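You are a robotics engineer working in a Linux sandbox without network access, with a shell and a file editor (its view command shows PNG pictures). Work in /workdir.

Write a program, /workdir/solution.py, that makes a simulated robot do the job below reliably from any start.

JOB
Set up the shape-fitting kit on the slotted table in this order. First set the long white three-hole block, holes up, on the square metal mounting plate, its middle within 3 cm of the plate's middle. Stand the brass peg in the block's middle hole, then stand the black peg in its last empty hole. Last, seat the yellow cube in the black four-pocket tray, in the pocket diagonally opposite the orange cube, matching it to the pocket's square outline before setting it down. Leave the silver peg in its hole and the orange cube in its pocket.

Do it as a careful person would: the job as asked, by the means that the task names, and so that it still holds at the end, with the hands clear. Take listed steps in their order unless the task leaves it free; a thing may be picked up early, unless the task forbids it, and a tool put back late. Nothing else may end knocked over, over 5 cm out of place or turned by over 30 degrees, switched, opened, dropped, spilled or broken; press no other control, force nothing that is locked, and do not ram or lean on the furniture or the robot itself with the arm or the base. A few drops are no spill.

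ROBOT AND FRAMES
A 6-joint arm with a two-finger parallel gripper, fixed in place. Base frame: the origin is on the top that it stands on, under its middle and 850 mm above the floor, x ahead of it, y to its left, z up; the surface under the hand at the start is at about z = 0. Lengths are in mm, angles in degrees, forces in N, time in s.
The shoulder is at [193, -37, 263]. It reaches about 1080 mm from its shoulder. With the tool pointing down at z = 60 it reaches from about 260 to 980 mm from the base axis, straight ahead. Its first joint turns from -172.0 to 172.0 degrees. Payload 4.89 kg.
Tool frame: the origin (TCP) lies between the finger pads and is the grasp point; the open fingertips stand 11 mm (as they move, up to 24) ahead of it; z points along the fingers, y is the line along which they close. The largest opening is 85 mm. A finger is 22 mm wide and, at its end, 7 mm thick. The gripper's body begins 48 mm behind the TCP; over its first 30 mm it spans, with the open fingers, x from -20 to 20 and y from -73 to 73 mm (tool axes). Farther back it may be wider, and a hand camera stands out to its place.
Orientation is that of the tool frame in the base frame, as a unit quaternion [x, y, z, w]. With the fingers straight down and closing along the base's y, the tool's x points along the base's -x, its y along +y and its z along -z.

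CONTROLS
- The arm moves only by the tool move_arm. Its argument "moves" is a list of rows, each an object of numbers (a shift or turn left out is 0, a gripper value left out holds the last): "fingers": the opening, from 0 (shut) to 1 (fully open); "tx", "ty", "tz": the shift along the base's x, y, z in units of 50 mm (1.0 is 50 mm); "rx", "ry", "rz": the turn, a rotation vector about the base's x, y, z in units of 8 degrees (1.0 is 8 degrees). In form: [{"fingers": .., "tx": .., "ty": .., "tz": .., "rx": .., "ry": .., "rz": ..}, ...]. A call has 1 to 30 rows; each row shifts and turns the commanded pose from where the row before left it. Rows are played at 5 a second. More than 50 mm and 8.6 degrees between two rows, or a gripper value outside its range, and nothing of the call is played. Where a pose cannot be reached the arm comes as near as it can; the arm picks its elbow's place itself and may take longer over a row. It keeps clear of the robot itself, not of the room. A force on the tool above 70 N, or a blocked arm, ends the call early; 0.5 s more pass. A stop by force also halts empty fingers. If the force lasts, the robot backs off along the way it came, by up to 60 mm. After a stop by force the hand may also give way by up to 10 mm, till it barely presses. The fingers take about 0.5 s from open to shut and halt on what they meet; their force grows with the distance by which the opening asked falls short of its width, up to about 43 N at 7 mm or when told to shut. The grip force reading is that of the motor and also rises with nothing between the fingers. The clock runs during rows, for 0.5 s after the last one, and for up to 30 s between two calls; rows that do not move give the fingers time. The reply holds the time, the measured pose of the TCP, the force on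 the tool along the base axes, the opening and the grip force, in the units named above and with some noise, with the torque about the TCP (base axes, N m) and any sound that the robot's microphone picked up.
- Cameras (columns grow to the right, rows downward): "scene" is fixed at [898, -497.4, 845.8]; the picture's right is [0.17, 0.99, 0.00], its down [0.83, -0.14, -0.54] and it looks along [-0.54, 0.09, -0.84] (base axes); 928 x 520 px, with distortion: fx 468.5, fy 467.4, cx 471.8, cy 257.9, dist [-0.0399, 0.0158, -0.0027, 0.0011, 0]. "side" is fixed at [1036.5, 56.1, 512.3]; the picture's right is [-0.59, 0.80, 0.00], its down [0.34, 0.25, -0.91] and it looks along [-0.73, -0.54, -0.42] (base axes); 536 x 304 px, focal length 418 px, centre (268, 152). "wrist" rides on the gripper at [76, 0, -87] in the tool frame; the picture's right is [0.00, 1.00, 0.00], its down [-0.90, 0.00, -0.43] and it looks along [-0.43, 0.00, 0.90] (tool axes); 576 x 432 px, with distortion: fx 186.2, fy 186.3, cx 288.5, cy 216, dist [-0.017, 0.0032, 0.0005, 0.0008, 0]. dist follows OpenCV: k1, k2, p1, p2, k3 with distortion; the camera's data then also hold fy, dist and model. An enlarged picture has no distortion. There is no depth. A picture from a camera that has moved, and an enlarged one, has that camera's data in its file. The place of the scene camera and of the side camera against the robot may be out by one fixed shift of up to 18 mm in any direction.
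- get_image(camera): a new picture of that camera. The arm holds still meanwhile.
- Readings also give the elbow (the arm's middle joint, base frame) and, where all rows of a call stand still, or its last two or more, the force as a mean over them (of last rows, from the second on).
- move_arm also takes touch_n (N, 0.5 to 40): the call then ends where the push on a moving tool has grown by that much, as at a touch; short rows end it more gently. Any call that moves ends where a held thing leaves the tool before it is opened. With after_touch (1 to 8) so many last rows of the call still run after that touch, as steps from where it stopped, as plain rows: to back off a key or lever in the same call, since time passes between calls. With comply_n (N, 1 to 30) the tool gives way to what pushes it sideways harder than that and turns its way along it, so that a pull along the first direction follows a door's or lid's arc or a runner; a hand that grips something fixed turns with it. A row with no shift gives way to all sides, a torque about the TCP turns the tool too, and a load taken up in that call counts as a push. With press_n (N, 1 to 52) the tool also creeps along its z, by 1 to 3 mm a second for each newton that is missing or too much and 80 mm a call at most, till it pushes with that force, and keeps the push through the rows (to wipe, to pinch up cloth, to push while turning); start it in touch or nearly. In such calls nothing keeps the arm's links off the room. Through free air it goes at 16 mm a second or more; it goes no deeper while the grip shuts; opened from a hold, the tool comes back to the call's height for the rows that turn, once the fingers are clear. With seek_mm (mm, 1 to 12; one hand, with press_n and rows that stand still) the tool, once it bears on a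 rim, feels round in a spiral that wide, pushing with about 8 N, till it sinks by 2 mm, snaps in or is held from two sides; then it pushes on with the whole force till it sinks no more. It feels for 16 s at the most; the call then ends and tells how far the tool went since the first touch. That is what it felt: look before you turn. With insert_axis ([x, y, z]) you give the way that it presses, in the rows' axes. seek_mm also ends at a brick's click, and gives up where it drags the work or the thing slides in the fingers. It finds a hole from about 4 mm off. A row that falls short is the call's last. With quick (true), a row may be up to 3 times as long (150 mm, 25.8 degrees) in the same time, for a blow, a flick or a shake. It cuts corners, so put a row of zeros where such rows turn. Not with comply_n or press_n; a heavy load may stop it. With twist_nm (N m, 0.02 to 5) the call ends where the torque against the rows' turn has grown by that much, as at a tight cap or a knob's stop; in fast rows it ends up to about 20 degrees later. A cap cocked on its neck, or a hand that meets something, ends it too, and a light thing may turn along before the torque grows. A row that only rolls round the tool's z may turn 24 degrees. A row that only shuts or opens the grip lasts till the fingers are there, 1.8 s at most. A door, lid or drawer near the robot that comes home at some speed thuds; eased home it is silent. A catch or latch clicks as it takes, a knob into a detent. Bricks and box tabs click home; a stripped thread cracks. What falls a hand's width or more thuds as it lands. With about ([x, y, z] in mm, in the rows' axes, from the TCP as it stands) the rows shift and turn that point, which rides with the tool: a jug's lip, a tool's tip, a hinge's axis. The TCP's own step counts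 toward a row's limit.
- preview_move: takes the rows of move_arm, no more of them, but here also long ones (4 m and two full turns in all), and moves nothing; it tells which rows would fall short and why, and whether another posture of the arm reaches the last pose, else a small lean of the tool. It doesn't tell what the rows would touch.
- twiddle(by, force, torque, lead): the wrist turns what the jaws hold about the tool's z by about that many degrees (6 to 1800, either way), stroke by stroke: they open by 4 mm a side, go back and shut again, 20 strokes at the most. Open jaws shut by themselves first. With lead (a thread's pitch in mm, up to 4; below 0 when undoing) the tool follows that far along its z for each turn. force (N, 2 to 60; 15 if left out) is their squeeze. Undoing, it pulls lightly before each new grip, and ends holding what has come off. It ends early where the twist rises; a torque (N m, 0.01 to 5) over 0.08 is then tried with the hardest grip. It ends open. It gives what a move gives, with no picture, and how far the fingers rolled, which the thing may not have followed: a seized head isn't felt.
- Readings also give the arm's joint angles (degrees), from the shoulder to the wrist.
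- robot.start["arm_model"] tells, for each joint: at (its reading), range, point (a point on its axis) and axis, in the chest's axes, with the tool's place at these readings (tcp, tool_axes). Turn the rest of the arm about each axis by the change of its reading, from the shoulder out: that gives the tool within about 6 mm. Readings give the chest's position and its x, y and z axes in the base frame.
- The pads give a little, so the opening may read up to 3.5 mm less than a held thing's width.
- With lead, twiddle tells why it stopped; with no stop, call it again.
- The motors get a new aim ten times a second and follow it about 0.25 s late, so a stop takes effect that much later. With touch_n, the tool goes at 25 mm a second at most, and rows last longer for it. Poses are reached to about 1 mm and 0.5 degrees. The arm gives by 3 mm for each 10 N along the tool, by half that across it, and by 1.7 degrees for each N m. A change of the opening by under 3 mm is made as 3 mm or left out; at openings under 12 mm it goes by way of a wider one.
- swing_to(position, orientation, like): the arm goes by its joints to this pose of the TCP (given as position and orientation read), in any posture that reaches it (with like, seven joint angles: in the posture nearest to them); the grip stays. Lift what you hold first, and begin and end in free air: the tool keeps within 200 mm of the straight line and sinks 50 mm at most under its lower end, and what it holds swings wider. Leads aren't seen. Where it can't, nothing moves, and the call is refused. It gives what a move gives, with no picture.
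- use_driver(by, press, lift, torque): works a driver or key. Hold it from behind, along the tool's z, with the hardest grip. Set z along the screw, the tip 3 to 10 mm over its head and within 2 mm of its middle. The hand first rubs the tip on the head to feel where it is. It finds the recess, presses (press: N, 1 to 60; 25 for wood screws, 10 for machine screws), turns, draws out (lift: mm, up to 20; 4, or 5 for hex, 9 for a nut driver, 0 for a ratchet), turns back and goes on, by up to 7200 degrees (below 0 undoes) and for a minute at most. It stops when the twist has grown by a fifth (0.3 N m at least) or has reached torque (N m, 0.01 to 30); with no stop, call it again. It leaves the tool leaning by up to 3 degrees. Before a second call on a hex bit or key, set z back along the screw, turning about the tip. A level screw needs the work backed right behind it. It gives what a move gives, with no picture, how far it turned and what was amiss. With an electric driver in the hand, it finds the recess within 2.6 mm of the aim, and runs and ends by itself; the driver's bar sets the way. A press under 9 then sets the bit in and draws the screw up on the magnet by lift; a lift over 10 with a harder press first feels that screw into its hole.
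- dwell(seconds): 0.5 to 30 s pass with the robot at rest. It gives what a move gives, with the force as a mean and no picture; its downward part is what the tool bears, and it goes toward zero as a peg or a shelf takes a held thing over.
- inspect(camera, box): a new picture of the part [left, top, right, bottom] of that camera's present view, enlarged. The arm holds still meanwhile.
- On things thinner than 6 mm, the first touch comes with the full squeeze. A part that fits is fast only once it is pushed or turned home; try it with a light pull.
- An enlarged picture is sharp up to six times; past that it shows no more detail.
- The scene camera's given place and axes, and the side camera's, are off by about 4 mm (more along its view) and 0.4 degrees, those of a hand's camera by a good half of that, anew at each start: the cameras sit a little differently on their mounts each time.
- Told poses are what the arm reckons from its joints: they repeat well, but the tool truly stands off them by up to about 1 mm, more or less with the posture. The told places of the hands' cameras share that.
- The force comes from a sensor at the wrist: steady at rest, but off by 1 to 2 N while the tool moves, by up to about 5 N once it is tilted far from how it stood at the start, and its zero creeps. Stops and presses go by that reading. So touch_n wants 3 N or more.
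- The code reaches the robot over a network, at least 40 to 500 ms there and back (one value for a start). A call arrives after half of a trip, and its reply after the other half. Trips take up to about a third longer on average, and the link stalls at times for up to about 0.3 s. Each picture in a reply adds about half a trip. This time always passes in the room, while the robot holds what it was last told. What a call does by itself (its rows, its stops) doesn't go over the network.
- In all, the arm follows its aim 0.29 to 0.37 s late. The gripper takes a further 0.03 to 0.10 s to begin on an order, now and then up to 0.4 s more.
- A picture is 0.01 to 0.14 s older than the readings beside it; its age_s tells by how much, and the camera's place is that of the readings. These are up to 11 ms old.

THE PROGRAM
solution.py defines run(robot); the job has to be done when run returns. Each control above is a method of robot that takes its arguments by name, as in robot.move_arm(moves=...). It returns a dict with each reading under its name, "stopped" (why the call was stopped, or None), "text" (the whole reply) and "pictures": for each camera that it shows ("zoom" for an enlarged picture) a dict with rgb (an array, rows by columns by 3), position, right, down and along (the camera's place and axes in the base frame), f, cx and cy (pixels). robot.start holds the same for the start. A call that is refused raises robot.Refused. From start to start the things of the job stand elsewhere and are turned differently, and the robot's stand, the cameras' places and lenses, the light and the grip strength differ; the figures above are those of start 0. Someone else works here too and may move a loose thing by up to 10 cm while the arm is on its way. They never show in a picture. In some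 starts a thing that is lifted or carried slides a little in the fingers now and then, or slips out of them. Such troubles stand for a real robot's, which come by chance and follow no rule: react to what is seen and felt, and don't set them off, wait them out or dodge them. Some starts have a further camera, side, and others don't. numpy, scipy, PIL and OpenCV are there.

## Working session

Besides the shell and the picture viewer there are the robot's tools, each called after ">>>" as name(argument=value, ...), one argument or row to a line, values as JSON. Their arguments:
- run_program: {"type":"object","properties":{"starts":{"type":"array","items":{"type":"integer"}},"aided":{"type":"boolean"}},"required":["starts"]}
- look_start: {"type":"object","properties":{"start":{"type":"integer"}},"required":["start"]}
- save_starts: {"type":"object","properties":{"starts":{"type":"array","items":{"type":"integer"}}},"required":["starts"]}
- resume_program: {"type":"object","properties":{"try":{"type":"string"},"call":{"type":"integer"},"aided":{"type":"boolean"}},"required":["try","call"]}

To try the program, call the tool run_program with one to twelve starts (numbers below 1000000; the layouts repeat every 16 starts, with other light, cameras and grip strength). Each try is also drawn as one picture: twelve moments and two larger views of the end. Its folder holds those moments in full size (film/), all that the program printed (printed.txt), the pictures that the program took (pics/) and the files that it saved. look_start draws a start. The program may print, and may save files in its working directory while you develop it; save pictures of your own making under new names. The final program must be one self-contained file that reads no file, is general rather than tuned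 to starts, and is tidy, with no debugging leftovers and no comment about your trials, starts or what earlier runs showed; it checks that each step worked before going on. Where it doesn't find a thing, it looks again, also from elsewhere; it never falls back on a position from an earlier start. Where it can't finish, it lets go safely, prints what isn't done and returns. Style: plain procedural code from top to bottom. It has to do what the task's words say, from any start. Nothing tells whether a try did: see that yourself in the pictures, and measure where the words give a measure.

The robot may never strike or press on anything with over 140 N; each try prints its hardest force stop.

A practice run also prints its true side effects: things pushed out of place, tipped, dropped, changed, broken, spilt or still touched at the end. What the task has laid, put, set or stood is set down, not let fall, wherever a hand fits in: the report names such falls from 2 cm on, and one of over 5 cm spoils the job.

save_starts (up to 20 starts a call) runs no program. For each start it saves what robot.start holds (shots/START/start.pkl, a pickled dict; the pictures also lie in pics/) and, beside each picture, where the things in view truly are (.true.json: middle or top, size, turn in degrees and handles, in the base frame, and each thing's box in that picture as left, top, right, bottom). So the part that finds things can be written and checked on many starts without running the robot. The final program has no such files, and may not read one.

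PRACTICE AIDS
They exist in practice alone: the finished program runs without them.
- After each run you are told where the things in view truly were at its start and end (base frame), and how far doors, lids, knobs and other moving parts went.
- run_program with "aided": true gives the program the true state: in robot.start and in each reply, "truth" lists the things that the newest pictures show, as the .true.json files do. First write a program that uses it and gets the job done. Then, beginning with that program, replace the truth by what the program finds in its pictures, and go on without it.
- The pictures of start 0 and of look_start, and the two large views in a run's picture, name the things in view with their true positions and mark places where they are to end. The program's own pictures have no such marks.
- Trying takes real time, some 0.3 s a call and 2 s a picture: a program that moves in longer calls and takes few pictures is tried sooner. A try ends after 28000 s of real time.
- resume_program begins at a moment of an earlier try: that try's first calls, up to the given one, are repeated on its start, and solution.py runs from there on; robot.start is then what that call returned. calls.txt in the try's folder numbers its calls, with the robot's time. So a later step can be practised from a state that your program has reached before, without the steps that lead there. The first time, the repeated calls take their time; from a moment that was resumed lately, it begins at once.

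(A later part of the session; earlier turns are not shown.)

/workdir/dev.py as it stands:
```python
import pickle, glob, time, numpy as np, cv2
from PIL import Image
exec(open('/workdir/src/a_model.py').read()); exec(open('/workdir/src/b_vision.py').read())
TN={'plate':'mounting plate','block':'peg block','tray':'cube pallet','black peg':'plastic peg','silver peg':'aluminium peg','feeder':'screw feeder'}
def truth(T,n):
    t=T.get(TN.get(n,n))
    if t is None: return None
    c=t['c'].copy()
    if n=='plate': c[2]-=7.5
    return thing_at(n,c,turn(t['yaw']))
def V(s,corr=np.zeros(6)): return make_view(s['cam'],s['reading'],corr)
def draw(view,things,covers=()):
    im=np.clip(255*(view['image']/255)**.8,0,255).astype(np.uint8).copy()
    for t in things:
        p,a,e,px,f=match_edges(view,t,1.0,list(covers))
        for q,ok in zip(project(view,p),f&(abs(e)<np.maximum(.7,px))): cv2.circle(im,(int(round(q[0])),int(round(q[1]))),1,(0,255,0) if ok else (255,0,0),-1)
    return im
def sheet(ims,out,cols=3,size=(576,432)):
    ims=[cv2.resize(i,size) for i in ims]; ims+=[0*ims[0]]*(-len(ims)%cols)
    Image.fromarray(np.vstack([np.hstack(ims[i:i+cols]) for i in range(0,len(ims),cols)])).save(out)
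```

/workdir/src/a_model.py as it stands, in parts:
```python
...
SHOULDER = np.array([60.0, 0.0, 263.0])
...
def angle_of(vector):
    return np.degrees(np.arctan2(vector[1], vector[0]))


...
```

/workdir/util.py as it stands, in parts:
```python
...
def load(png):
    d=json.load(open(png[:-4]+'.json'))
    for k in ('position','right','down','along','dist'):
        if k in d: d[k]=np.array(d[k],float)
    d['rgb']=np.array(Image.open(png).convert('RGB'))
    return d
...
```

```bash
cd /workdir && cat o0.txt o1.txt; cat t2.py t3.py util.py mont.py; cat runs/006_start5/log.txt | cut -c1-220; ls runs
```

```text
start0   |plate e3 0.55/0.46 (0.33/0.26) |block e2 0.55/0.94 (0.39/0.55) |tray e4 0.44/0.77 (0.36/0.47) |yello e2 0.61/1.05 (0.00/0.85) |brass e3 0.41/0.80 (0.00/0.42) |black e361 0.23/0.62 (0.29/0.55) |feede e25 0.47/0.69 (0.48/0.39) 65s
start1   |plate e4 0.78/0.54 (0.32/0.24) |block e3 0.73/1.01 (0.53/0.64) |tray e3 0.64/0.84 (0.52/0.54) |yello e3 0.78/1.18 (0.00/0.84) |brass e3 0.60/0.96 (0.00/0.45) |black e3 0.77/0.63 (0.23/0.54) |feede e28 0.58/0.73 (0.33/0.40) 71s
start11  |plate e3 0.57/0.44 (0.32/0.22) |block e3 0.53/1.03 (0.35/0.60) |tray e3 0.48/0.80 (0.44/0.51) |yello e1 0.61/1.01 (0.00/0.84) |brass e1 0.37/0.82 (0.00/0.52) |black e3 0.46/0.66 (0.22/0.55) |feede e24 0.40/0.69 (0.37/0.39) 68s
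start13  |plate e3 0.71/0.53 (0.33/0.25) |block e2 0.69/1.00 (0.51/0.66) |tray e3 0.49/0.85 (0.36/0.56) |yello e2 0.79/0.99 (0.00/0.86) |brass e2 0.62/0.95 (0.00/0.45) |black e2 0.69/0.72 (0.16/0.43) |feede e26 0.59/0.72 (0.37/0.40) 54s
start4   |plate e4 0.75/0.64 (0.31/0.26) |block e3 0.81/1.06 (0.56/0.60) |tray e2 0.51/0.79 (0.39/0.62) |yello e2 0.75/1.18 (0.00/0.84) |brass e4 0.62/0.84 (0.04/0.61) |black e4 0.81/0.72 (0.17/0.62) |feede e11 0.56/0.46 (0.31/0.40) 54s
start6   |plate e3 0.70/0.48 (0.26/0.26) |block e4 0.79/0.98 (0.49/0.61) |tray e3 0.65/0.90 (0.41/0.70) |yello e3 0.66/1.13 (0.00/0.82) |brass e4 0.60/0.92 (0.00/0.72) |black e3 0.72/0.88 (0.02/0.75) |feede e20 0.53/0.55 (0.54/0.52) 58s
start8   |plate e1 0.86/0.54 (0.24/0.23) |block e1 0.83/0.99 (0.56/0.63) |tray e1 0.58/0.90 (0.45/0.56) |yello e0 0.74/1.17 (0.00/0.84) |brass e2 0.54/0.96 (0.00/0.54) |black e1 0.70/0.62 (0.00/0.53) |feede e13 0.58/0.71 (0.51/0.40) 60s
start3   |plate e2 0.79/0.57 (0.33/0.24) |block e2 0.77/1.06 (0.51/0.60) |tray e2 0.56/0.89 (0.46/0.62) |yello e1 0.77/0.91 (0.00/0.80) |brass e3 0.58/0.93 (0.09/0.35) |black e2 0.77/0.65 (0.12/0.45) |feede e27 0.62/0.68 (0.41/0.47) 66s
start10  |plate e2 0.66/0.52 (0.31/0.25) |block e1 0.72/0.87 (0.51/0.59) |tray e1 0.61/0.86 (0.38/0.64) |yello e0 0.76/1.21 (0.00/0.83) |brass e1 0.66/0.89 (0.15/0.53) |black e338 0.04/0.58 (0.06/0.55) |feede e691 0.46/0.39 (0.35/0.44) 71s
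start12  |plate e1 0.82/0.61 (0.29/0.27) |block e2 0.75/0.84 (0.45/0.51) |tray e3 0.51/0.86 (0.39/0.63) |yello e1 0.84/1.16 (0.00/0.86) |brass e2 0.59/0.76 (0.00/0.68) |black e2 0.69/0.77 (0.24/0.69) |feede e26 0.51/0.49 (0.34/0.47) 68s
start2   |plate e5 0.74/0.56 (0.37/0.31) |block e4 0.74/1.02 (0.52/0.64) |tray e4 0.61/0.90 (0.35/0.50) |yello e4 0.81/1.21 (0.00/0.86) |brass e4 0.58/0.92 (0.14/0.57) |black e4 0.72/0.57 (0.10/0.58) |feede e13 0.62/0.55 (0.46/0.52) 56s
start5   |plate e5 0.67/0.47 (0.32/0.26) |block e5 0.64/0.88 (0.47/0.51) |tray e5 0.56/0.85 (0.43/0.59) |yello e5 0.81/1.05 (0.00/0.86) |brass e4 0.48/0.78 (0.13/0.39) |black e5 0.59/0.46 (0.16/0.67) |feede e24 0.61/0.70 (0.40/0.40) 53s
start7   |plate e1 0.36/0.35 (0.31/0.24) |block e5 0.43/0.62 (0.34/0.40) |tray e3 0.32/0.70 (0.26/0.48) |yello e223 0.00/0.70 (0.00/0.61) |brass e5 0.30/0.57 (0.00/0.39) |black e573 0.15/0.66 (0.22/0.59) |feede e22 0.51/0.63 (0.42/0.41) 58s
start9   |plate e0 0.64/0.42 (0.31/0.26) |block e1 0.74/1.00 (0.55/0.58) |tray e1 0.48/0.87 (0.38/0.66) |yello e1 0.76/1.10 (0.00/0.84) |brass e2 0.65/0.87 (0.00/0.61) |black e1 0.71/0.72 (0.07/0.67) |feede e12 0.39/0.59 (0.29/0.49) 60s
from dev import *
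ims=[]
for d in ['005_start0','006_start10','006_start7']:
    S=pickle.load(open(f'runs/{d}/shots.pkl','rb')); SV=[s for s in S if s['tag']=='survey']; T=SV[-1]['truth']; views=[V(s) for s in SV]
    E=np.array([v['eye'] for v in views]); region=(E.min(0)-330,E.max(0)+400); maps={}
    f=search('black peg',views,region,maps=maps); m=maps[60]
    im=np.dstack([np.hypot(m['cos'],m['sin']),m['black'],m['yellow']]); im=(255*im.clip(0,1)).astype(np.uint8)
    for t in f: cv2.circle(im,tuple(((t['centre'][:2]-region[0][:2])/2.5).astype(int)),12,(255,255,0))
    cv2.circle(im,tuple(((truth(T,'black peg')['centre'][:2]-region[0][:2])/2.5).astype(int)),14,(255,255,255))
    ims.append(im)
sheet(ims,'pics/a.png',3,(600,640))
from dev import *
import collections
G=collections.defaultdict(list); ims=[]
for d in sorted(glob.glob('runs/00[56]*/shots.pkl')):
    S=pickle.load(open(d,'rb')); P=[s for s in S if s['tag']=='plate']; T=P[-1]['truth']; views=[V(s) for s in P]
    if d.split('/')[1][9:] in ('2','4','6','12','9'): continue
    t=truth(T,'plate'); f=fit(t,views,(8,8,0,0,0,5),reach=8,calibrate=True); c=f['correction']
    print(d.split('/')[1],'score %.2f'%f['score'],(f['centre']-t['centre']).round(1),c[:3].round(1),np.degrees(c[3:]).round(2))
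    for v in views:
        v=shifted_view(v,c); p,a,e,px,ok=match_edges(v,f,1.5,[]); L=(p-f['centre'])@f['axes']; A=a@f['axes']
        A2=A[:,:2]/(A[:,:2]**2).sum(1,keepdims=True)
        for l,aa,ee,o in zip(L,A2,e,ok):
            if not o: continue
            if abs(l[0])>99: G['ex'].append(np.sign(l[0])*aa[0]*ee)
            elif abs(l[1])>94: G['ey'].append(np.sign(l[1])*aa[1]*ee)
            else:
                h=min(PLATE_HOLES,key=lambda h:np.hypot(h[0]-l[0],h[1]-l[1])); n=aa/np.linalg.norm(aa); r=unit(l[:2]-h[:2])
                G['h%d'%h[2]].append([n[0]*np.sign(h[0]),n[1]*np.sign(h[1]),n@r,ee*np.linalg.norm(aa)])
for k,a in G.items():
    a=np.array(a)
    print(k, np.median(a).round(2) if a.ndim==1 else np.linalg.lstsq(a[:,:3],a[:,3],rcond=None)[0].round(2))
from util import plane
for s in (0,9):
    c=pickle.load(open(f'shots/{s}/start.pkl','rb'))['pictures']['scene']
    y=90 if s==0 else 0; o=np.array([670,-171,0] if s==0 else [628,-670,0.])
    if s==0: ims.append(plane(c,o+[0,0,149],heading(y-90),heading(y),(-140,140),(-105,105),s=2,gamma=.8))
c=pickle.load(open(f'shots/13/start.pkl','rb'))['pictures']['scene']
ims.append(plane(c,[670,-121+60,0],[1,0,0],[0,0,-1],(-140,140),(-190,20),s=2,gamma=.8))
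S=pickle.load(open('runs/005_start3/shots.pkl','rb')); C=[s['cam'] for s in S if s['tag']=='survey']
C.sort(key=lambda c:np.hypot(*(c['position'][:2]+60*c['down'][:2]-[595,353])))
ims.append(plane(C[0],[595,353,149],heading(45),heading(135),(-140,140),(-105,105),s=2,gamma=.8))
sheet(ims,'pics/a.png',3,(560,420))
import json, numpy as np, cv2, glob, pickle
from PIL import Image
def load(png):
    d=json.load(open(png[:-4]+'.json'))
    for k in ('position','right','down','along','dist'):
        if k in d: d[k]=np.array(d[k],float)
    d['rgb']=np.array(Image.open(png).convert('RGB'))
    return d
def proj(c,P):
    d=np.asarray(P,float)-c['position']; z=d@c['along']; x=d@c['right']/z; y=d@c['down']/z
    if 'dist' in c:
        k1,k2,p1,p2,k3=c['dist']; r=x*x+y*y; g=1+r*(k1+r*(k2+r*k3))
        x,y=x*g+2*p1*x*y+p2*(r+2*x*x), y*g+p1*(r+2*y*y)+2*p2*x*y
    return np.stack([c['cx']+c['f']*x, c['cy']+c.get('fy',c['f'])*y],-1)
def plane(c,o,a,b,ra,rb,s=2,grid=20,gamma=0.6):
    A,B=np.meshgrid(np.arange(ra[0],ra[1],1/s),np.arange(rb[0],rb[1],1/s))
    uv=(proj(c,np.array(o)+A[...,None]*np.array(a)+B[...,None]*np.array(b))-.5).astype(np.float32)
    im=cv2.remap(c['rgb'],uv[...,0],uv[...,1],cv2.INTER_LINEAR)
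    im=(255*(im/255.)**gamma).astype(np.uint8)
    if grid:
        ov=im.copy()
        for x in range(int(np.ceil(ra[0]/grid))*grid,ra[1],grid):
            cv2.line(ov,(int((x-ra[0])*s),0),(int((x-ra[0])*s),9999),(255,0,0) if x==0 else (0,255,0),1); cv2.putText(im,str(x),(int((x-ra[0])*s),10),0,.3,(255,255,0))
        for y in range(int(np.ceil(rb[0]/grid))*grid,rb[1],grid):
            cv2.line(ov,(0,int((y-rb[0])*s)),(9999,int((y-rb[0])*s)),(255,0,0) if y==0 else (0,255,0),1); cv2.putText(im,str(y),(0,int((y-rb[0])*s)),0,.3,(255,255,0))
        im=cv2.addWeighted(im,.75,ov,.25,0)
    return im
import sys, numpy as np
from PIL import Image, ImageDraw
def mont(files, out, cols=3, scale=1.0):
    ims=[Image.open(f).convert('RGB') for f in files]
    ims=[i.resize((int(i.width*scale),int(i.height*scale))) for i in ims]
    w=max(i.width for i in ims); h=max(i.height for i in ims)
    rows=(len(ims)+cols-1)//cols
    M=Image.new('RGB',(w*cols,h*rows))
    for k,(i,f) in enumerate(zip(ims,files)):
        ImageDraw.Draw(i).text((3,3),'/'.join(f.split('/')[-3:]).replace('pics/',''),fill=(0,255,0))
        M.paste(i,((k%cols)*w,(k//cols)*h))
    M.save(out)
if __name__=='__main__':
    mont(sys.argv[4:], sys.argv[1], int(sys.argv[2]), float(sys.argv[3]))
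bearing -48.751729070525975 -64.69896261248797 [ 286.12721951 -478.35341463    0.        ]
  chose [ 351. -481.   37.  270.    0.] clear 5.4
pick peg block [ 351. -475.   15.]
  grip 60.2 24.0 [-0.6, 0.1, -0.2] [-0.05, -0.05, -0.02]
  lifted 60.2 [-0.4, -0.1, -4.2] [0.01, -0.06, 0.01] offset [ -0.7   5.3 -22. ] [  0.   6. -22.] 0 90.0
  chose [ 215.7 -556.3   52.   -90.     0. ] clear 22.2
  carried 60.2 [0.9, -0.2, -3.1] [0.03, 0.13, 0.0] offset [ -0.2   5.6 -26.5] 0 90.0
  chose [ 215.7 -556.3   52.   -90.     0. ] clear -9.3
  near [-1.3  0.5 12.1] [ 214. -550.   34.] 1
  down [-1.3  0.1  8.6] [-0.1, 0.0, -2.7] [ 214. -551.   30.] 0
  placed [ 214. -551.   30.] 0 90.0
  chose [ 325. -200.   53.  300.    0.] clear 96.2
pick brass peg [ 325. -200.   30.]
  grip 19.5 24.1 [1.0, 0.1, 4.4] [0.04, 0.04, 0.02]
  lifted 19.5 [-0.2, -1.3, -2.3] [0.19, -0.01, 0.0] offset [  0.6  -0.5 -23.2] [  0.   0. -23.] 1 90.0
  chose [ 213.7 -550.3   73.2  270.     0. ] clear 5.3
  carried 19.5 [-0.5, -0.8, -0.9] [0.11, -0.06, 0.0] offset [  0.1  -0.8 -23.2] 1 60.0
  chose [ 213.9 -550.2   73.2  270.     0. ] clear 5.3
  near [ 0.1  0.8 36.9] [ 214. -550.   87.] 1
  down [-0.1 -0.1  0.3] [-0.8, -1.1, 1.2] [ 214. -551.   50.] 1
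  placed [ 214. -551.   50.] 0 60.0
  chose [ 440. -357.   53.  300.    0.] clear 99
pick plastic peg [ 440. -357.   30.]
  grip 19.5 24.1 [-0.4, -0.4, 1.6] [0.09, -0.01, 0.01]
  lifted 19.5 [0.0, -1.0, -1.1] [0.13, 0.01, -0.01] offset [  0.3  -0.1 -22.7] [  0.   0. -23.] 0 164.0
  chose [ 213.8 -505.8   72.7  270.     0. ] clear 4.8
   STOP 120.7 [325.9, -452.6, 230.2] stopped in row 8: the held thing left the tool; the commanded pose is now the measured one ['heard']
  carried 0.0 [-0.4, -0.8, 0.1] [0.11, -0.04, 0.0] offset [  36.1   39.6 -220.2] 90 90.0
  LOST {'name': 'plastic peg', 'centre': [362.0, -413.0, 10.0], 'size': [20.0, 20.0, 60.0], 'yaw': 90.0, 'tilt': 90, 'foot_top_z': [-3.0, 23.0], 'c': array([ 362., -413.,   10.])}
  lies {'name': 'plastic peg', 'centre': [362.0, -413.0, 10.0], 'size': [20.0, 20.0, 60.0], 'yaw': 90.0, 'tilt': 90, 'foot_top_z': [-3.0, 23.0], 'c': array([ 362., -413.,   10.])}
  chose [ 439. -765.   42.  -58.    0.] clear 99
pick yellow cube [ 439. -765.   25.]
  grip 49.9 24.2 [-0.7, -0.9, 0.5] [0.14, -0.04, 0.0]
  lifted 49.9 [0.2, -1.3, -0.5] [0.18, 0.02, 0.0] offset [ -0.2  -0.3 -17. ] [  0.   0. -17.] 0 -58.0
  chose [ 516.3 -519.9   46.   270.     0. ] clear 9.8
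  carried 49.9 [0.0, -0.2, -0.5] [0.03, 0.0, 0.0] offset [  0.    0.  -21.4] 0 -90.0
  chose [ 516.  -520.    50.4  270.     0. ] clear 14.2
  near [ 0.2  0.2 26.3] [ 516. -520.   55.] 0
  down [ 1.  -0.3 -0.1] [0.3, -1.6, 1.4] [ 517. -520.   29.] 0
  placed [ 517. -520.   29.] 0 -90.0
002_start0
003_start0
004_start0
005_start0
005_start3
006_start1
006_start10
006_start11
006_start12
006_start13
006_start2
006_start4
006_start5
006_start6
006_start7
006_start8
006_start9
```

View /workdir/start0/pics/000_scene.png

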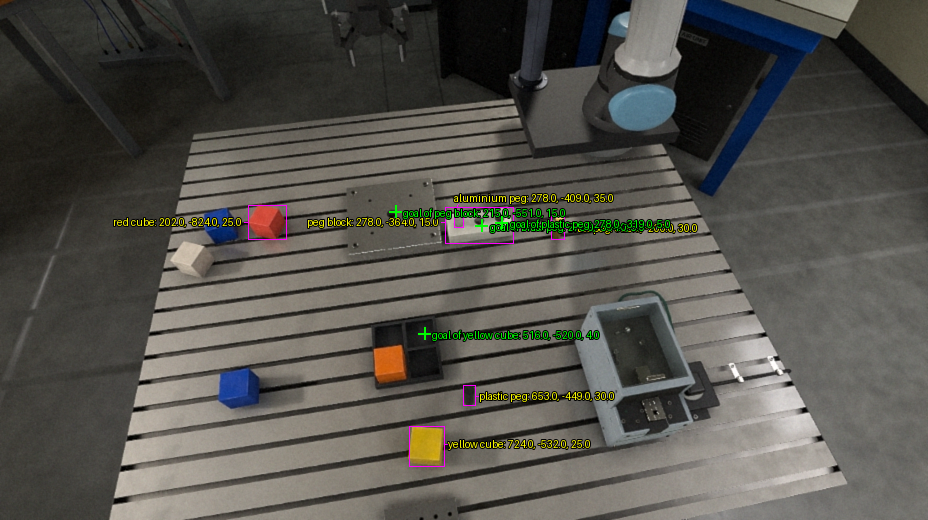

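```bash
cd /workdir && ls shots/0 shots/0/pics && cat > t4.py <<'E'
from dev import *
import json
for s in range(16):
    st=pickle.load(open(f'shots/{s}/start.pkl','rb')); sc=st['pictures']['scene']
    T={}
    for f in glob.glob(f'shots/{s}/pics/*.true.json'):
        d=json.load(open(f))
        for t in (d if isinstance(d,list) else d.get('things',d)):
            T[t['name']]=t
    mid=sc['position']-sc['along']*sc['position'][2]/sc['along'][2]
    b0=angle_of(mid-SHOULDER); out='%2d aim b%4.0f r%4.0f cam(%4.0f,%4.0f,%4.0f) %s'%(s,b0,np.hypot(*(mid-SHOULDER)[:2]),*sc['position'],'S' if 'side' in st['pictures'] else '-')
    for n in ['mounting plate','peg block','brass peg','plastic peg','yellow cube','cube pallet','screw feeder']:
        t=T.get(n)
        if t:
            c=np.array(t.get('centre',t.get('top')))-SHOULDER; out+=' |%s %4.0f %4.0f'%(n[:3],angle_of(c)-b0,np.hypot(*c[:2]))
        else: out+=' |%s    ?    ?'%n[:3]
    print(out, np.round(st['position']))
E
python t4.py; python mont.py pics/a.png 4 0.42 $(for s in $(seq 0 15); do ls shots/$s/pics/*scene.png; done)
```

```text
shots/0:
pics
start.pkl

shots/0/pics:
000_scene.json
000_scene.png
000_scene.true.json
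000_side.json
000_side.png
000_side.true.json
000_wrist.json
000_wrist.png
000_wrist.true.json
 0 aim b -54 r 503 cam( 898,-497, 846) S |mou  -21  572 |peg   -5  424 |bra   17  332 |pla   17  744 |yel   15  851 |cub    ?    ? |scr    ?    ? [  53. -529.  297.]
 1 aim b -71 r 455 cam( 884,-102, 893) S |mou   -4  572 |peg   48  410 |bra   34  332 |pla   39  587 |yel   24  867 |cub   22  733 |scr    ?    ? [ 368. -423.  336.]
 2 aim b -70 r 399 cam( 527,-1182, 757) S |mou   22  286 |peg   11  493 |bra   39  630 |pla   11  756 |yel  -17  864 |cub   -0  577 |scr    ?    ? [  40. -559.  330.]
 3 aim b   9 r 641 cam( 221,-801, 670) S |mou  -36  538 |peg    1  535 |bra    6  323 |pla    9  448 |yel  -16  980 |cub    ?    ? |scr   24  641 [444. 358. 286.]
 4 aim b -52 r 600 cam( 423, 326, 820) S |mou   15  359 |peg   34  504 |bra   25  718 |pla   19  825 |yel  -37  714 |cub  -10  617 |scr    ?    ? [ 155. -583.  286.]
 5 aim b -65 r 529 cam( 606, -50, 767) S |mou  -10  572 |peg    6  557 |bra   28  332 |pla   21  521 |yel    1  854 |cub   16  733 |scr    ?    ? [ 408. -500.  266.]
 6 aim b -58 r 380 cam( 858,   7, 759) S |mou    9  286 |peg   33  543 |bra   27  630 |pla    5  567 |yel  -21  698 |cub  -13  577 |scr    ?    ? [ 344. -446.  266.]
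 7 aim b -69 r 607 cam(1150,-255, 743) S |mou   -6  572 |peg   17  513 |bra   32  332 |pla   52  407 |yel   23 1001 |cub    ?    ? |scr   53  634 [ 518. -159.  295.]
 8 aim b -69 r 591 cam( 722,  68, 865) S |mou  -10  562 |peg   29  361 |bra   26  294 |pla   27  718 |yel   23  813 |cub    ?    ? |scr    ?    ? [ 186. -391.  311.]
 9 aim b -61 r 373 cam( 804, -91, 972) S |mou   12  286 |peg   38  438 |bra   30  630 |pla   24  750 |yel  -28  861 |cub    ?    ? |scr    ?    ? [442. -85. 342.]
10 aim b -12 r 511 cam(1213, 252, 847) S |mou   28  351 |peg   25  763 |bra   34  716 |pla    6  904 |yel  -38  725 |cub   -1  589 |scr    ?    ? [443.  61. 243.]
11 aim b -35 r 504 cam(-358,-659, 708) S |mou  -39  572 |peg  -23  320 |bra   -2  332 |pla  -17  410 |yel  -19  929 |cub  -13  733 |scr    ?    ? [ 310. -494.  320.]
12 aim b -60 r 430 cam( 682,-794, 915) S |mou   23  359 |peg   25  608 |bra   33  718 |pla    6  733 |yel  -30  663 |cub   -2  617 |scr    ?    ? [  75. -497.  328.]
13 aim b -61 r 588 cam( 688, 386, 739) S |mou  -12  524 |peg   40  400 |bra   31  305 |pla   39  471 |yel   20  864 |cub   15  697 |scr    ?    ? [ 286. -562.  335.]
14 aim b -69 r 512 cam( 831, 271, 882) S |mou   -5  573 |peg   16  487 |bra   32  332 |pla   46  488 |yel   12  769 |cub   21  733 |scr    ?    ? [ 270. -342.  248.]
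15 aim b -65 r 649 cam( 506, 279, 658) S |mou   -9  573 |peg    8  600 |bra   28  332 |pla   22  598 |yel   24  870 |cub    ?    ? |scr    ?    ? [  46. -441.  288.]
```

View /workdir/pics/a.png

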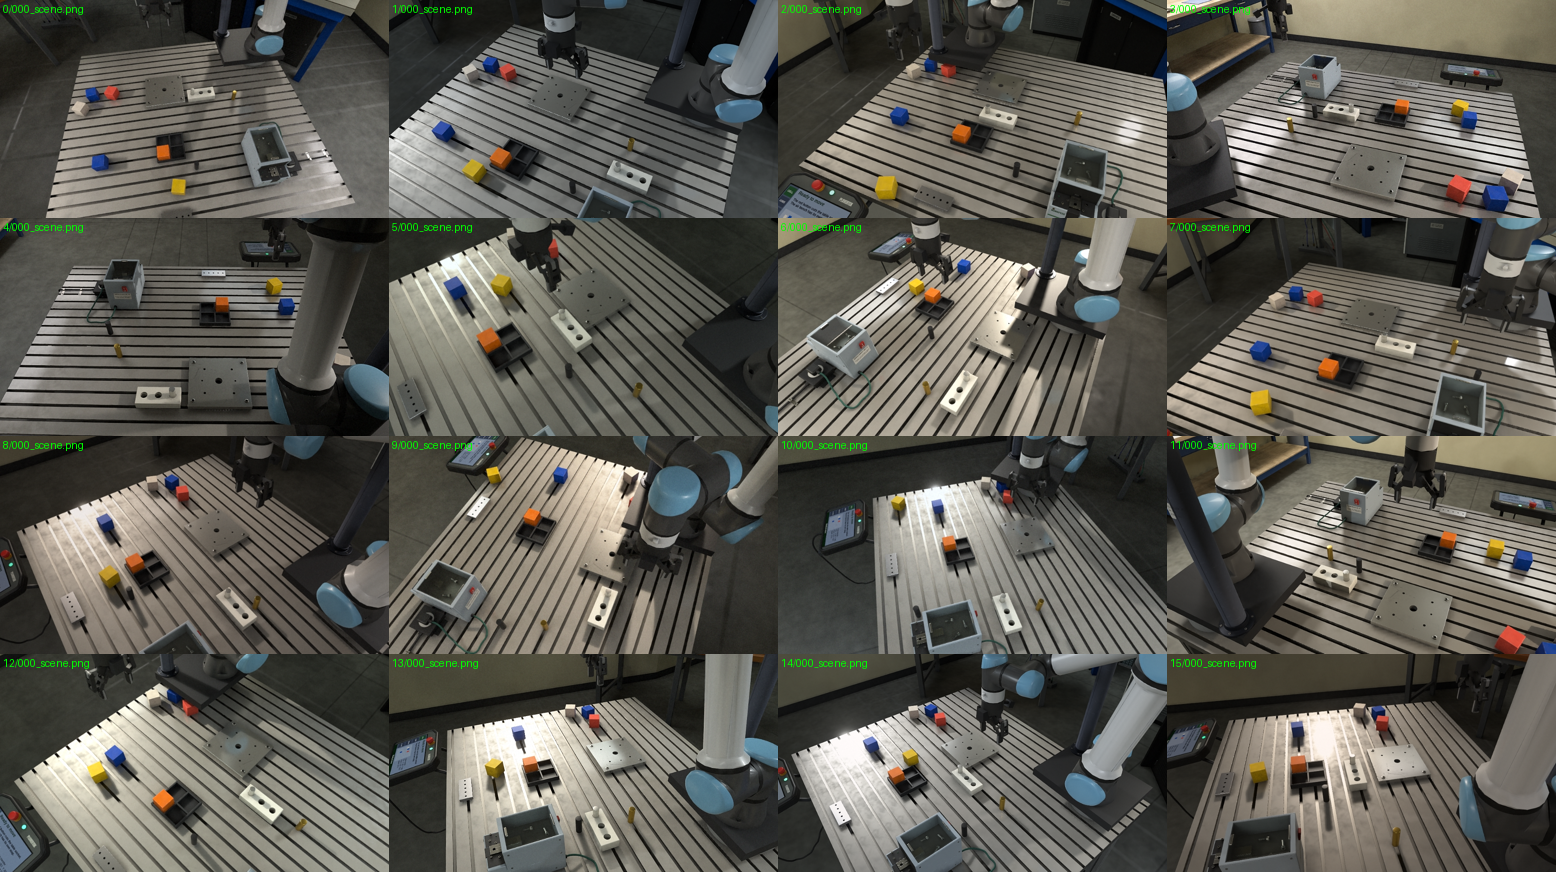

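```bash
cd /workdir && python - <<'E'
import pickle,numpy as np
S=pickle.load(open('runs/005_start0/shots.pkl','rb'))
for s in S[9:13]+S[-3:-2]:
    c=s['cam']; print(s['tag'],c['rgb'].shape,{k:(np.round(v,5).tolist() if not isinstance(v,str) else v) for k,v in c.items() if k!='rgb'},s['reading'])
st=pickle.load(open('shots/0/start.pkl','rb')); print(st.keys())
for s in range(16):
    st=pickle.load(open(f'shots/{s}/start.pkl','rb')); c=st['pictures']['wrist']
    from scipy.spatial.transform import Rotation as R
    M=R.from_quat(st['orientation']).as_matrix()
    print(s,st['orientation'],((c['position']-st['position'])@M).round(1),(c['along']@M).round(3),c['rgb'].shape,round(c['f']))
E
grep -h -E "MOVED|LOST|SEEK" runs/00[56]*start{0,1,3,5,7,8,9,10,11,13}/log.txt 2>/dev/null | cut -c1-170
```

```text
survey (432, 576, 3) {'position': [218.3, -628.0, 368.8], 'right': [0.9691, 0.2464, -0.0002], 'down': [0.1956, -0.7689, 0.6086], 'along': [0.1498, -0.59, -0.7934], 'f': 186.2, 'cx': 288.5, 'cy': 216.0, 'fy': 186.3, 'dist': [-0.017, 0.0032, 0.0005, 0.0008, 0.0], 'model': 'radial', 'age_s': 0.044} {'position': [241.5, -717.0, 299.3], 'orientation': [0.61, 0.785, -0.063, 0.083], 'finger_gap': 85.3}
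survey (432, 576, 3) {'position': [16.5, -646.4, 368.5], 'right': [0.998, -0.0637, 0.0004], 'down': [-0.0508, -0.7927, 0.6075], 'along': [-0.0383, -0.6063, -0.7943], 'f': 186.2, 'cx': 288.5, 'cy': 216.0, 'fy': 186.3, 'dist': [-0.017, 0.0032, 0.0005, 0.0008, 0.0], 'model': 'radial', 'age_s': 0.049} {'position': [11.0, -738.1, 299.2], 'orientation': [0.726, 0.68, -0.075, 0.071], 'finger_gap': 85.3}
plate (435, 576, 3) {'position': [177.1, -577.8, 287.2], 'right': [-0.5818, 0.8134, 0.0019], 'down': [0.7345, 0.5243, 0.4307], 'along': [0.3493, 0.2519, -0.9025], 'f': 434.6, 'cx': 291.0, 'cy': 343.7, 'age_s': 0.047} {'position': [239.2, -533.3, 200.0], 'orientation': [-0.307, 0.952, 0.001, 0.001], 'finger_gap': 85.3}
plate (435, 576, 3) {'position': [251.0, -576.6, 226.7], 'right': [-0.5603, -0.8283, -0.0001], 'down': [-0.7466, 0.5049, 0.4332], 'along': [-0.3588, 0.2428, -0.9013], 'f': 345.0, 'cx': 290.6, 'cy': 302.3, 'age_s': 0.028} {'position': [188.6, -533.6, 139.8], 'orientation': [0.956, -0.292, 0.0, -0.001], 'finger_gap': 85.3}
yellow cube over (435, 576, 3) {'position': [516.6, -444.1, 222.4], 'right': [1.0, 0.0009, -0.0015], 'down': [0.0014, -0.9026, 0.4303], 'along': [-0.001, -0.4303, -0.9026], 'f': 545.4, 'cx': 291.4, 'cy': 278.5, 'age_s': 0.025} {'position': [517.1, -519.5, 135.2], 'orientation': [0.706, 0.708, 0.0, 0.0], 'finger_gap': 50.0}
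dict_keys(['stopped', 'text', 'clock', 'position', 'orientation', 'ft_force', 'torque', 'finger_gap', 'grip_force', 'joint angles', 'elbow', 'chest position', 'chest axes', 'pictures', 'arm_model'])
0 [0.0, 1.0, 0.0, 0.0] [ 76.3  -0.6 -86.9] [-0.429 -0.     0.903] (432, 576, 3) 186
1 [0.0, 1.0, 0.0, 0.0] [ 76.7  -0.1 -87.1] [-0.43   0.     0.903] (432, 576, 3) 186
2 [0.0, 1.0, 0.001, 0.0] [ 75.1   0.7 -86.9] [-0.434 -0.002  0.901] (432, 576, 3) 186
3 [0.0, 1.0, 0.0, -0.001] [ 75.1   0.2 -87.3] [-0.432 -0.001  0.902] (432, 576, 3) 186
4 [0.0, 1.0, 0.0, 0.0] [ 75.2   0.  -86.7] [-0.431  0.     0.902] (432, 576, 3) 186
5 [0.0, 1.0, 0.0, 0.0] [ 76.1   0.5 -87. ] [-0.431  0.001  0.902] (432, 576, 3) 186
6 [0.0, 1.0, 0.0, 0.0] [ 75.1  -0.1 -87. ] [-0.43  -0.001  0.903] (432, 576, 3) 186
7 [-0.001, 1.0, -0.001, 0.0] [ 75.5  -0.6 -86.1] [-0.431  0.001  0.902] (432, 576, 3) 186
8 [0.0, 1.0, 0.0, 0.0] [ 75.6  -0.6 -87. ] [-0.43  -0.001  0.903] (432, 576, 3) 186
9 [0.0, 1.0, 0.0, 0.0] [ 75.4  -1.  -87.2] [-0.43   0.001  0.903] (432, 576, 3) 186
10 [0.002, 1.0, 0.002, -0.001] [ 76.3  -0.6 -86.7] [-0.431 -0.     0.902] (432, 576, 3) 186
11 [-0.001, 1.0, 0.001, 0.0] [ 76.3   0.2 -86.6] [-0.431 -0.001  0.902] (432, 576, 3) 186
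12 [0.001, 1.0, 0.0, 0.0] [ 76.    0.3 -87.1] [-0.431 -0.001  0.902] (432, 576, 3) 186
13 [0.0, 1.0, 0.001, 0.0] [ 75.5  -0.5 -87.2] [-0.43   0.     0.903] (432, 576, 3) 186
14 [0.0, 1.0, 0.0, 0.0] [ 76.4  -0.2 -86.9] [-0.429 -0.001  0.903] (432, 576, 3) 186
15 [0.001, 1.0, 0.0, 0.0] [ 75.2   0.1 -86.7] [-0.432 -0.001  0.902] (432, 576, 3) 186
  SEEK clock: 89.8 | position: [213.8, -549.9, 42.3] | orientation: [0.71, 0.705, 0.0, 0.001] | ft_force: [-2.2, -0.3, 4.9] | mean force: [0.05, 0.24, 4.42] | torque: [0.
  LOST {'name': 'brass peg', 'centre': [326.0, -199.0, 30.0], 'size': [20.0, 20.0, 60.0], 'yaw': 99.0, 'tilt': 0, 'foot_top_z': [0.0, 60.0], 'c': array([ 326., -199.,   3
  LOST {'name': 'brass peg', 'centre': [387.0, 103.0, 10.0], 'size': [20.0, 20.0, 60.0], 'yaw': 137.0, 'tilt': 90, 'foot_top_z': [-2.0, 22.0], 'c': array([387., 103.,  10
  LOST {'name': 'plastic peg', 'centre': [362.0, -413.0, 10.0], 'size': [20.0, 20.0, 60.0], 'yaw': 90.0, 'tilt': 90, 'foot_top_z': [-3.0, 23.0], 'c': array([ 362., -413.,
  LOST {'name': 'brass peg', 'centre': [325.0, -199.0, 30.0], 'size': [20.0, 20.0, 60.0], 'yaw': 91.0, 'tilt': 0, 'foot_top_z': [0.0, 60.0], 'c': array([ 325., -199.,   3
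  LOST {'name': 'brass peg', 'centre': [324.0, -198.0, 30.0], 'size': [20.0, 20.0, 60.0], 'yaw': 93.0, 'tilt': 0, 'foot_top_z': [0.0, 60.0], 'c': array([ 324., -198.,   3
  SEEK [515.6, -517.7, 51.7] [-0.5, 0.7, 1.7] stopped in row 5: it sank and bears again, or is held from two sides; the commanded pose is now the measured one  [140.0, -2
  LOST {'name': 'peg block', 'centre': [463.0, -171.0, 15.0], 'size': [140.0, 60.0, 30.0], 'yaw': 0.0, 'tilt': 0, 'foot_top_z': [0.0, 30.0], 'c': array([ 463., -171.,   1
  LOST {'name': 'peg block', 'centre': [463.0, -171.0, 15.0], 'size': [140.0, 60.0, 30.0], 'yaw': 0.0, 'tilt': 0, 'foot_top_z': [0.0, 30.0], 'c': array([ 463., -171.,   1
  LOST {'name': 'peg block', 'centre': [463.0, -171.0, 15.0], 'size': [140.0, 60.0, 30.0], 'yaw': 0.0, 'tilt': 0, 'foot_top_z': [0.0, 30.0], 'c': array([ 463., -171.,   1
  LOST {'name': 'brass peg', 'centre': [599.0, -325.0, 30.0], 'size': [20.0, 20.0, 60.0], 'yaw': 7.0, 'tilt': 0, 'foot_top_z': [0.0, 60.0], 'c': array([ 599., -325.,   30
  LOST {'name': 'brass peg', 'centre': [599.0, -324.0, 30.0], 'size': [20.0, 20.0, 60.0], 'yaw': 5.0, 'tilt': 0, 'foot_top_z': [0.0, 60.0], 'c': array([ 599., -324.,   30
  LOST {'name': 'plastic peg', 'centre': [539.0, -237.0, 10.0], 'size': [20.0, 20.0, 60.0], 'yaw': -87.0, 'tilt': 90, 'foot_top_z': [-4.0, 24.0], 'c': array([ 539., -237.
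```

```bash
cd /workdir && python - <<'E'
import pickle,numpy as np
from scipy.spatial.transform import Rotation as R
for d in ['005_start0','006_start7']:
  S=pickle.load(open(f'runs/{d}/shots.pkl','rb'))
  print(d)
  for s in S[::2]:
    c=s['cam'];r=s['reading'];M=R.from_quat(r['orientation']).as_matrix()
    print('  ',s['tag'][:18].ljust(18),((c['position']-r['position'])@M).round(1),(c['along']@M).round(3),(c['right']@M).round(3))
E
python - <<'E'
import sys; sys.path.insert(0,'/workdir')
import os; os.chdir('/workdir')
from dev import *
S=pickle.load(open('runs/006_start7/shots.pkl','rb'))
P=[s for s in S if s['tag']=='plate']; t=truth(P[-1]['truth'],'plate')
ims=[draw(V(s),[t]) for s in P]
ims+=[draw(V(s),[truth(s['truth'],n) for n in ('block','brass peg','silver peg')]) for s in S if s['tag'] in('peg block high','brass peg near','brass peg done')][-3:]
sheet(ims,'pics/a.png',3,(520,390))
E
```

```text
005_start0
   survey             [ 75.4  -0.4 -86.7] [-0.43  -0.001  0.903] [0.    1.    0.001]
   survey             [ 75.8  -0.8 -87.1] [-0.428 -0.     0.904] [0. 1. 0.]
   survey             [ 76.1  -0.4 -87. ] [-0.428  0.001  0.904] [-0.     1.    -0.001]
   survey             [ 75.8  -0.2 -87.1] [-0.428 -0.002  0.904] [-0.001  1.     0.001]
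   survey             [ 75.6  -0.6 -87.2] [-0.428 -0.002  0.904] [-0.001  1.     0.001]
   survey             [ 75.7  -0.4 -86.7] [-0.431  0.     0.902] [0.002 1.    0.   ]
   plate              [ 75.7   0.6 -86.9] [-0.433  0.001  0.902] [-0.002  1.    -0.002]
   peg block high     [ 75.1  -0.7 -87. ] [-0.43  -0.002  0.903] [-0.002  1.     0.001]
   peg block at       [ 75.4  -0.5 -86.9] [-0.431 -0.003  0.902] [-0.002  1.     0.003]
   peg block over     [ 75.5  -0.5 -87. ] [-0.43  -0.001  0.903] [-0.001  1.     0.   ]
   peg block done     [ 75.5  -0.4 -87.3] [-0.43  -0.001  0.903] [0.    1.    0.001]
   brass peg low      [ 75.7  -0.5 -87. ] [-0.432 -0.001  0.902] [-0.001  1.     0.001]
   brass peg held     [ 75.4  -0.4 -87. ] [-0.429 -0.001  0.903] [-0.     1.     0.001]
   brass peg high     [ 75.9  -0.6 -86.9] [-0.429 -0.     0.903] [-0.  1.  0.]
   brass peg at       [ 75.7  -0.3 -86.9] [-0.431 -0.001  0.902] [-0.     1.     0.001]
   brass peg over     [ 75.4  -0.2 -87.1] [-0.43  -0.003  0.903] [-0.001  1.     0.003]
   brass peg done     [ 75.4  -0.1 -86.8] [-0.431 -0.003  0.903] [-0.001  1.     0.003]
   plastic peg low    [ 75.7  -0.6 -86.9] [-0.428 -0.001  0.904] [-0.001  1.     0.   ]
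   plastic peg held   [ 75.7  -0.6 -87.5] [-0.429 -0.001  0.903] [-0.002  1.     0.   ]
   plastic peg near   [ 75.5  -0.3 -86.8] [-0.431 -0.003  0.902] [-0.001  1.     0.003]
   yellow cube high   [ 76.   -0.6 -86.8] [-0.43   0.     0.903] [-0.  1. -0.]
   yellow cube at     [ 76.1  -0.5 -86.8] [-0.43  -0.     0.903] [-0.001  1.     0.   ]
   yellow cube over   [ 75.4  -0.3 -87.2] [-0.43  -0.002  0.903] [-0.002  1.     0.002]
   yellow cube done   [ 75.4  -0.8 -87. ] [-0.428 -0.002  0.904] [-0.002  1.     0.001]
006_start7
   survey             [ 74.9   0.2 -86.1] [-0.431 -0.     0.902] [0.001 1.    0.001]
   survey             [ 75.2  -0.3 -86.5] [-0.432  0.003  0.902] [-0.001  1.    -0.004]
   survey             [ 75.8  -1.  -86.1] [-0.431  0.     0.902] [-0.001  1.    -0.001]
   survey             [ 75.1  -0.2 -86.4] [-0.43  -0.001  0.903] [-0.001  1.     0.   ]
   survey             [ 74.8  -0.3 -86.6] [-0.429  0.     0.903] [ 0.  1. -0.]
   survey             [ 74.7   0.7 -86.4] [-0.43  -0.001  0.903] [-0.001  1.     0.001]
   plate              [ 75.9   0.4 -86.3] [-0.429 -0.001  0.903] [-0.001  1.     0.001]
   peg block high     [ 74.9  -0.  -86.4] [-0.43   0.001  0.903] [ 0.     1.    -0.001]
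   peg block at       [ 74.7  -0.  -86.2] [-0.43   0.001  0.903] [ 0.     1.    -0.001]
   peg block over     [ 75.2  -0.  -86.4] [-0.43   0.001  0.903] [ 0.     1.    -0.001]
   peg block done     [ 75.1   0.1 -86.2] [-0.43  -0.001  0.903] [0.    1.    0.001]
   brass peg low      [ 75.2  -0.1 -86.2] [-0.432  0.001  0.902] [-0.001  1.    -0.001]
   brass peg held     [ 74.8   0.  -86.1] [-0.429 -0.001  0.903] [-0.001  1.     0.001]
   brass peg high     [ 75.   -0.4 -86.1] [-0.43  -0.     0.903] [-0.  1. -0.]
   brass peg at       [ 74.9  -0.4 -86.4] [-0.429  0.002  0.903] [-0.001  1.    -0.002]
   brass peg over     [ 74.4  -0.4 -86.1] [-0.431  0.     0.902] [-0.001  1.    -0.   ]
   search brass peg   [ 74.9  -0.3 -86.1] [-0.43   0.     0.903] [-0.001  1.    -0.001]
   search brass peg   [ 74.9  -0.5 -86.4] [-0.43   0.001  0.903] [-0.001  1.    -0.001]
   plastic peg high   [ 75.2  -0.5 -86. ] [-0.431 -0.     0.902] [0. 1. 0.]
   plastic peg at     [ 75.1  -0.3 -86.3] [-0.431 -0.     0.902] [-0.  1.  0.]
   plastic peg over   [ 75.2  -0.2 -86.3] [-0.431  0.     0.902] [0.001 1.    0.   ]
   plastic peg done   [ 74.7  -0.1 -86.3] [-0.429  0.     0.903] [0.001 1.    0.   ]
   yellow cube low    [ 75.1  -0.6 -86. ] [-0.429  0.002  0.903] [ 0.     1.    -0.003]
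   yellow cube held   [ 75.1  -0.2 -85.9] [-0.43   0.001  0.903] [-0.001  1.    -0.001]
   yellow cube near   [ 74.8  -0.1 -86. ] [-0.43   0.001  0.903] [-0.     1.    -0.001]
```

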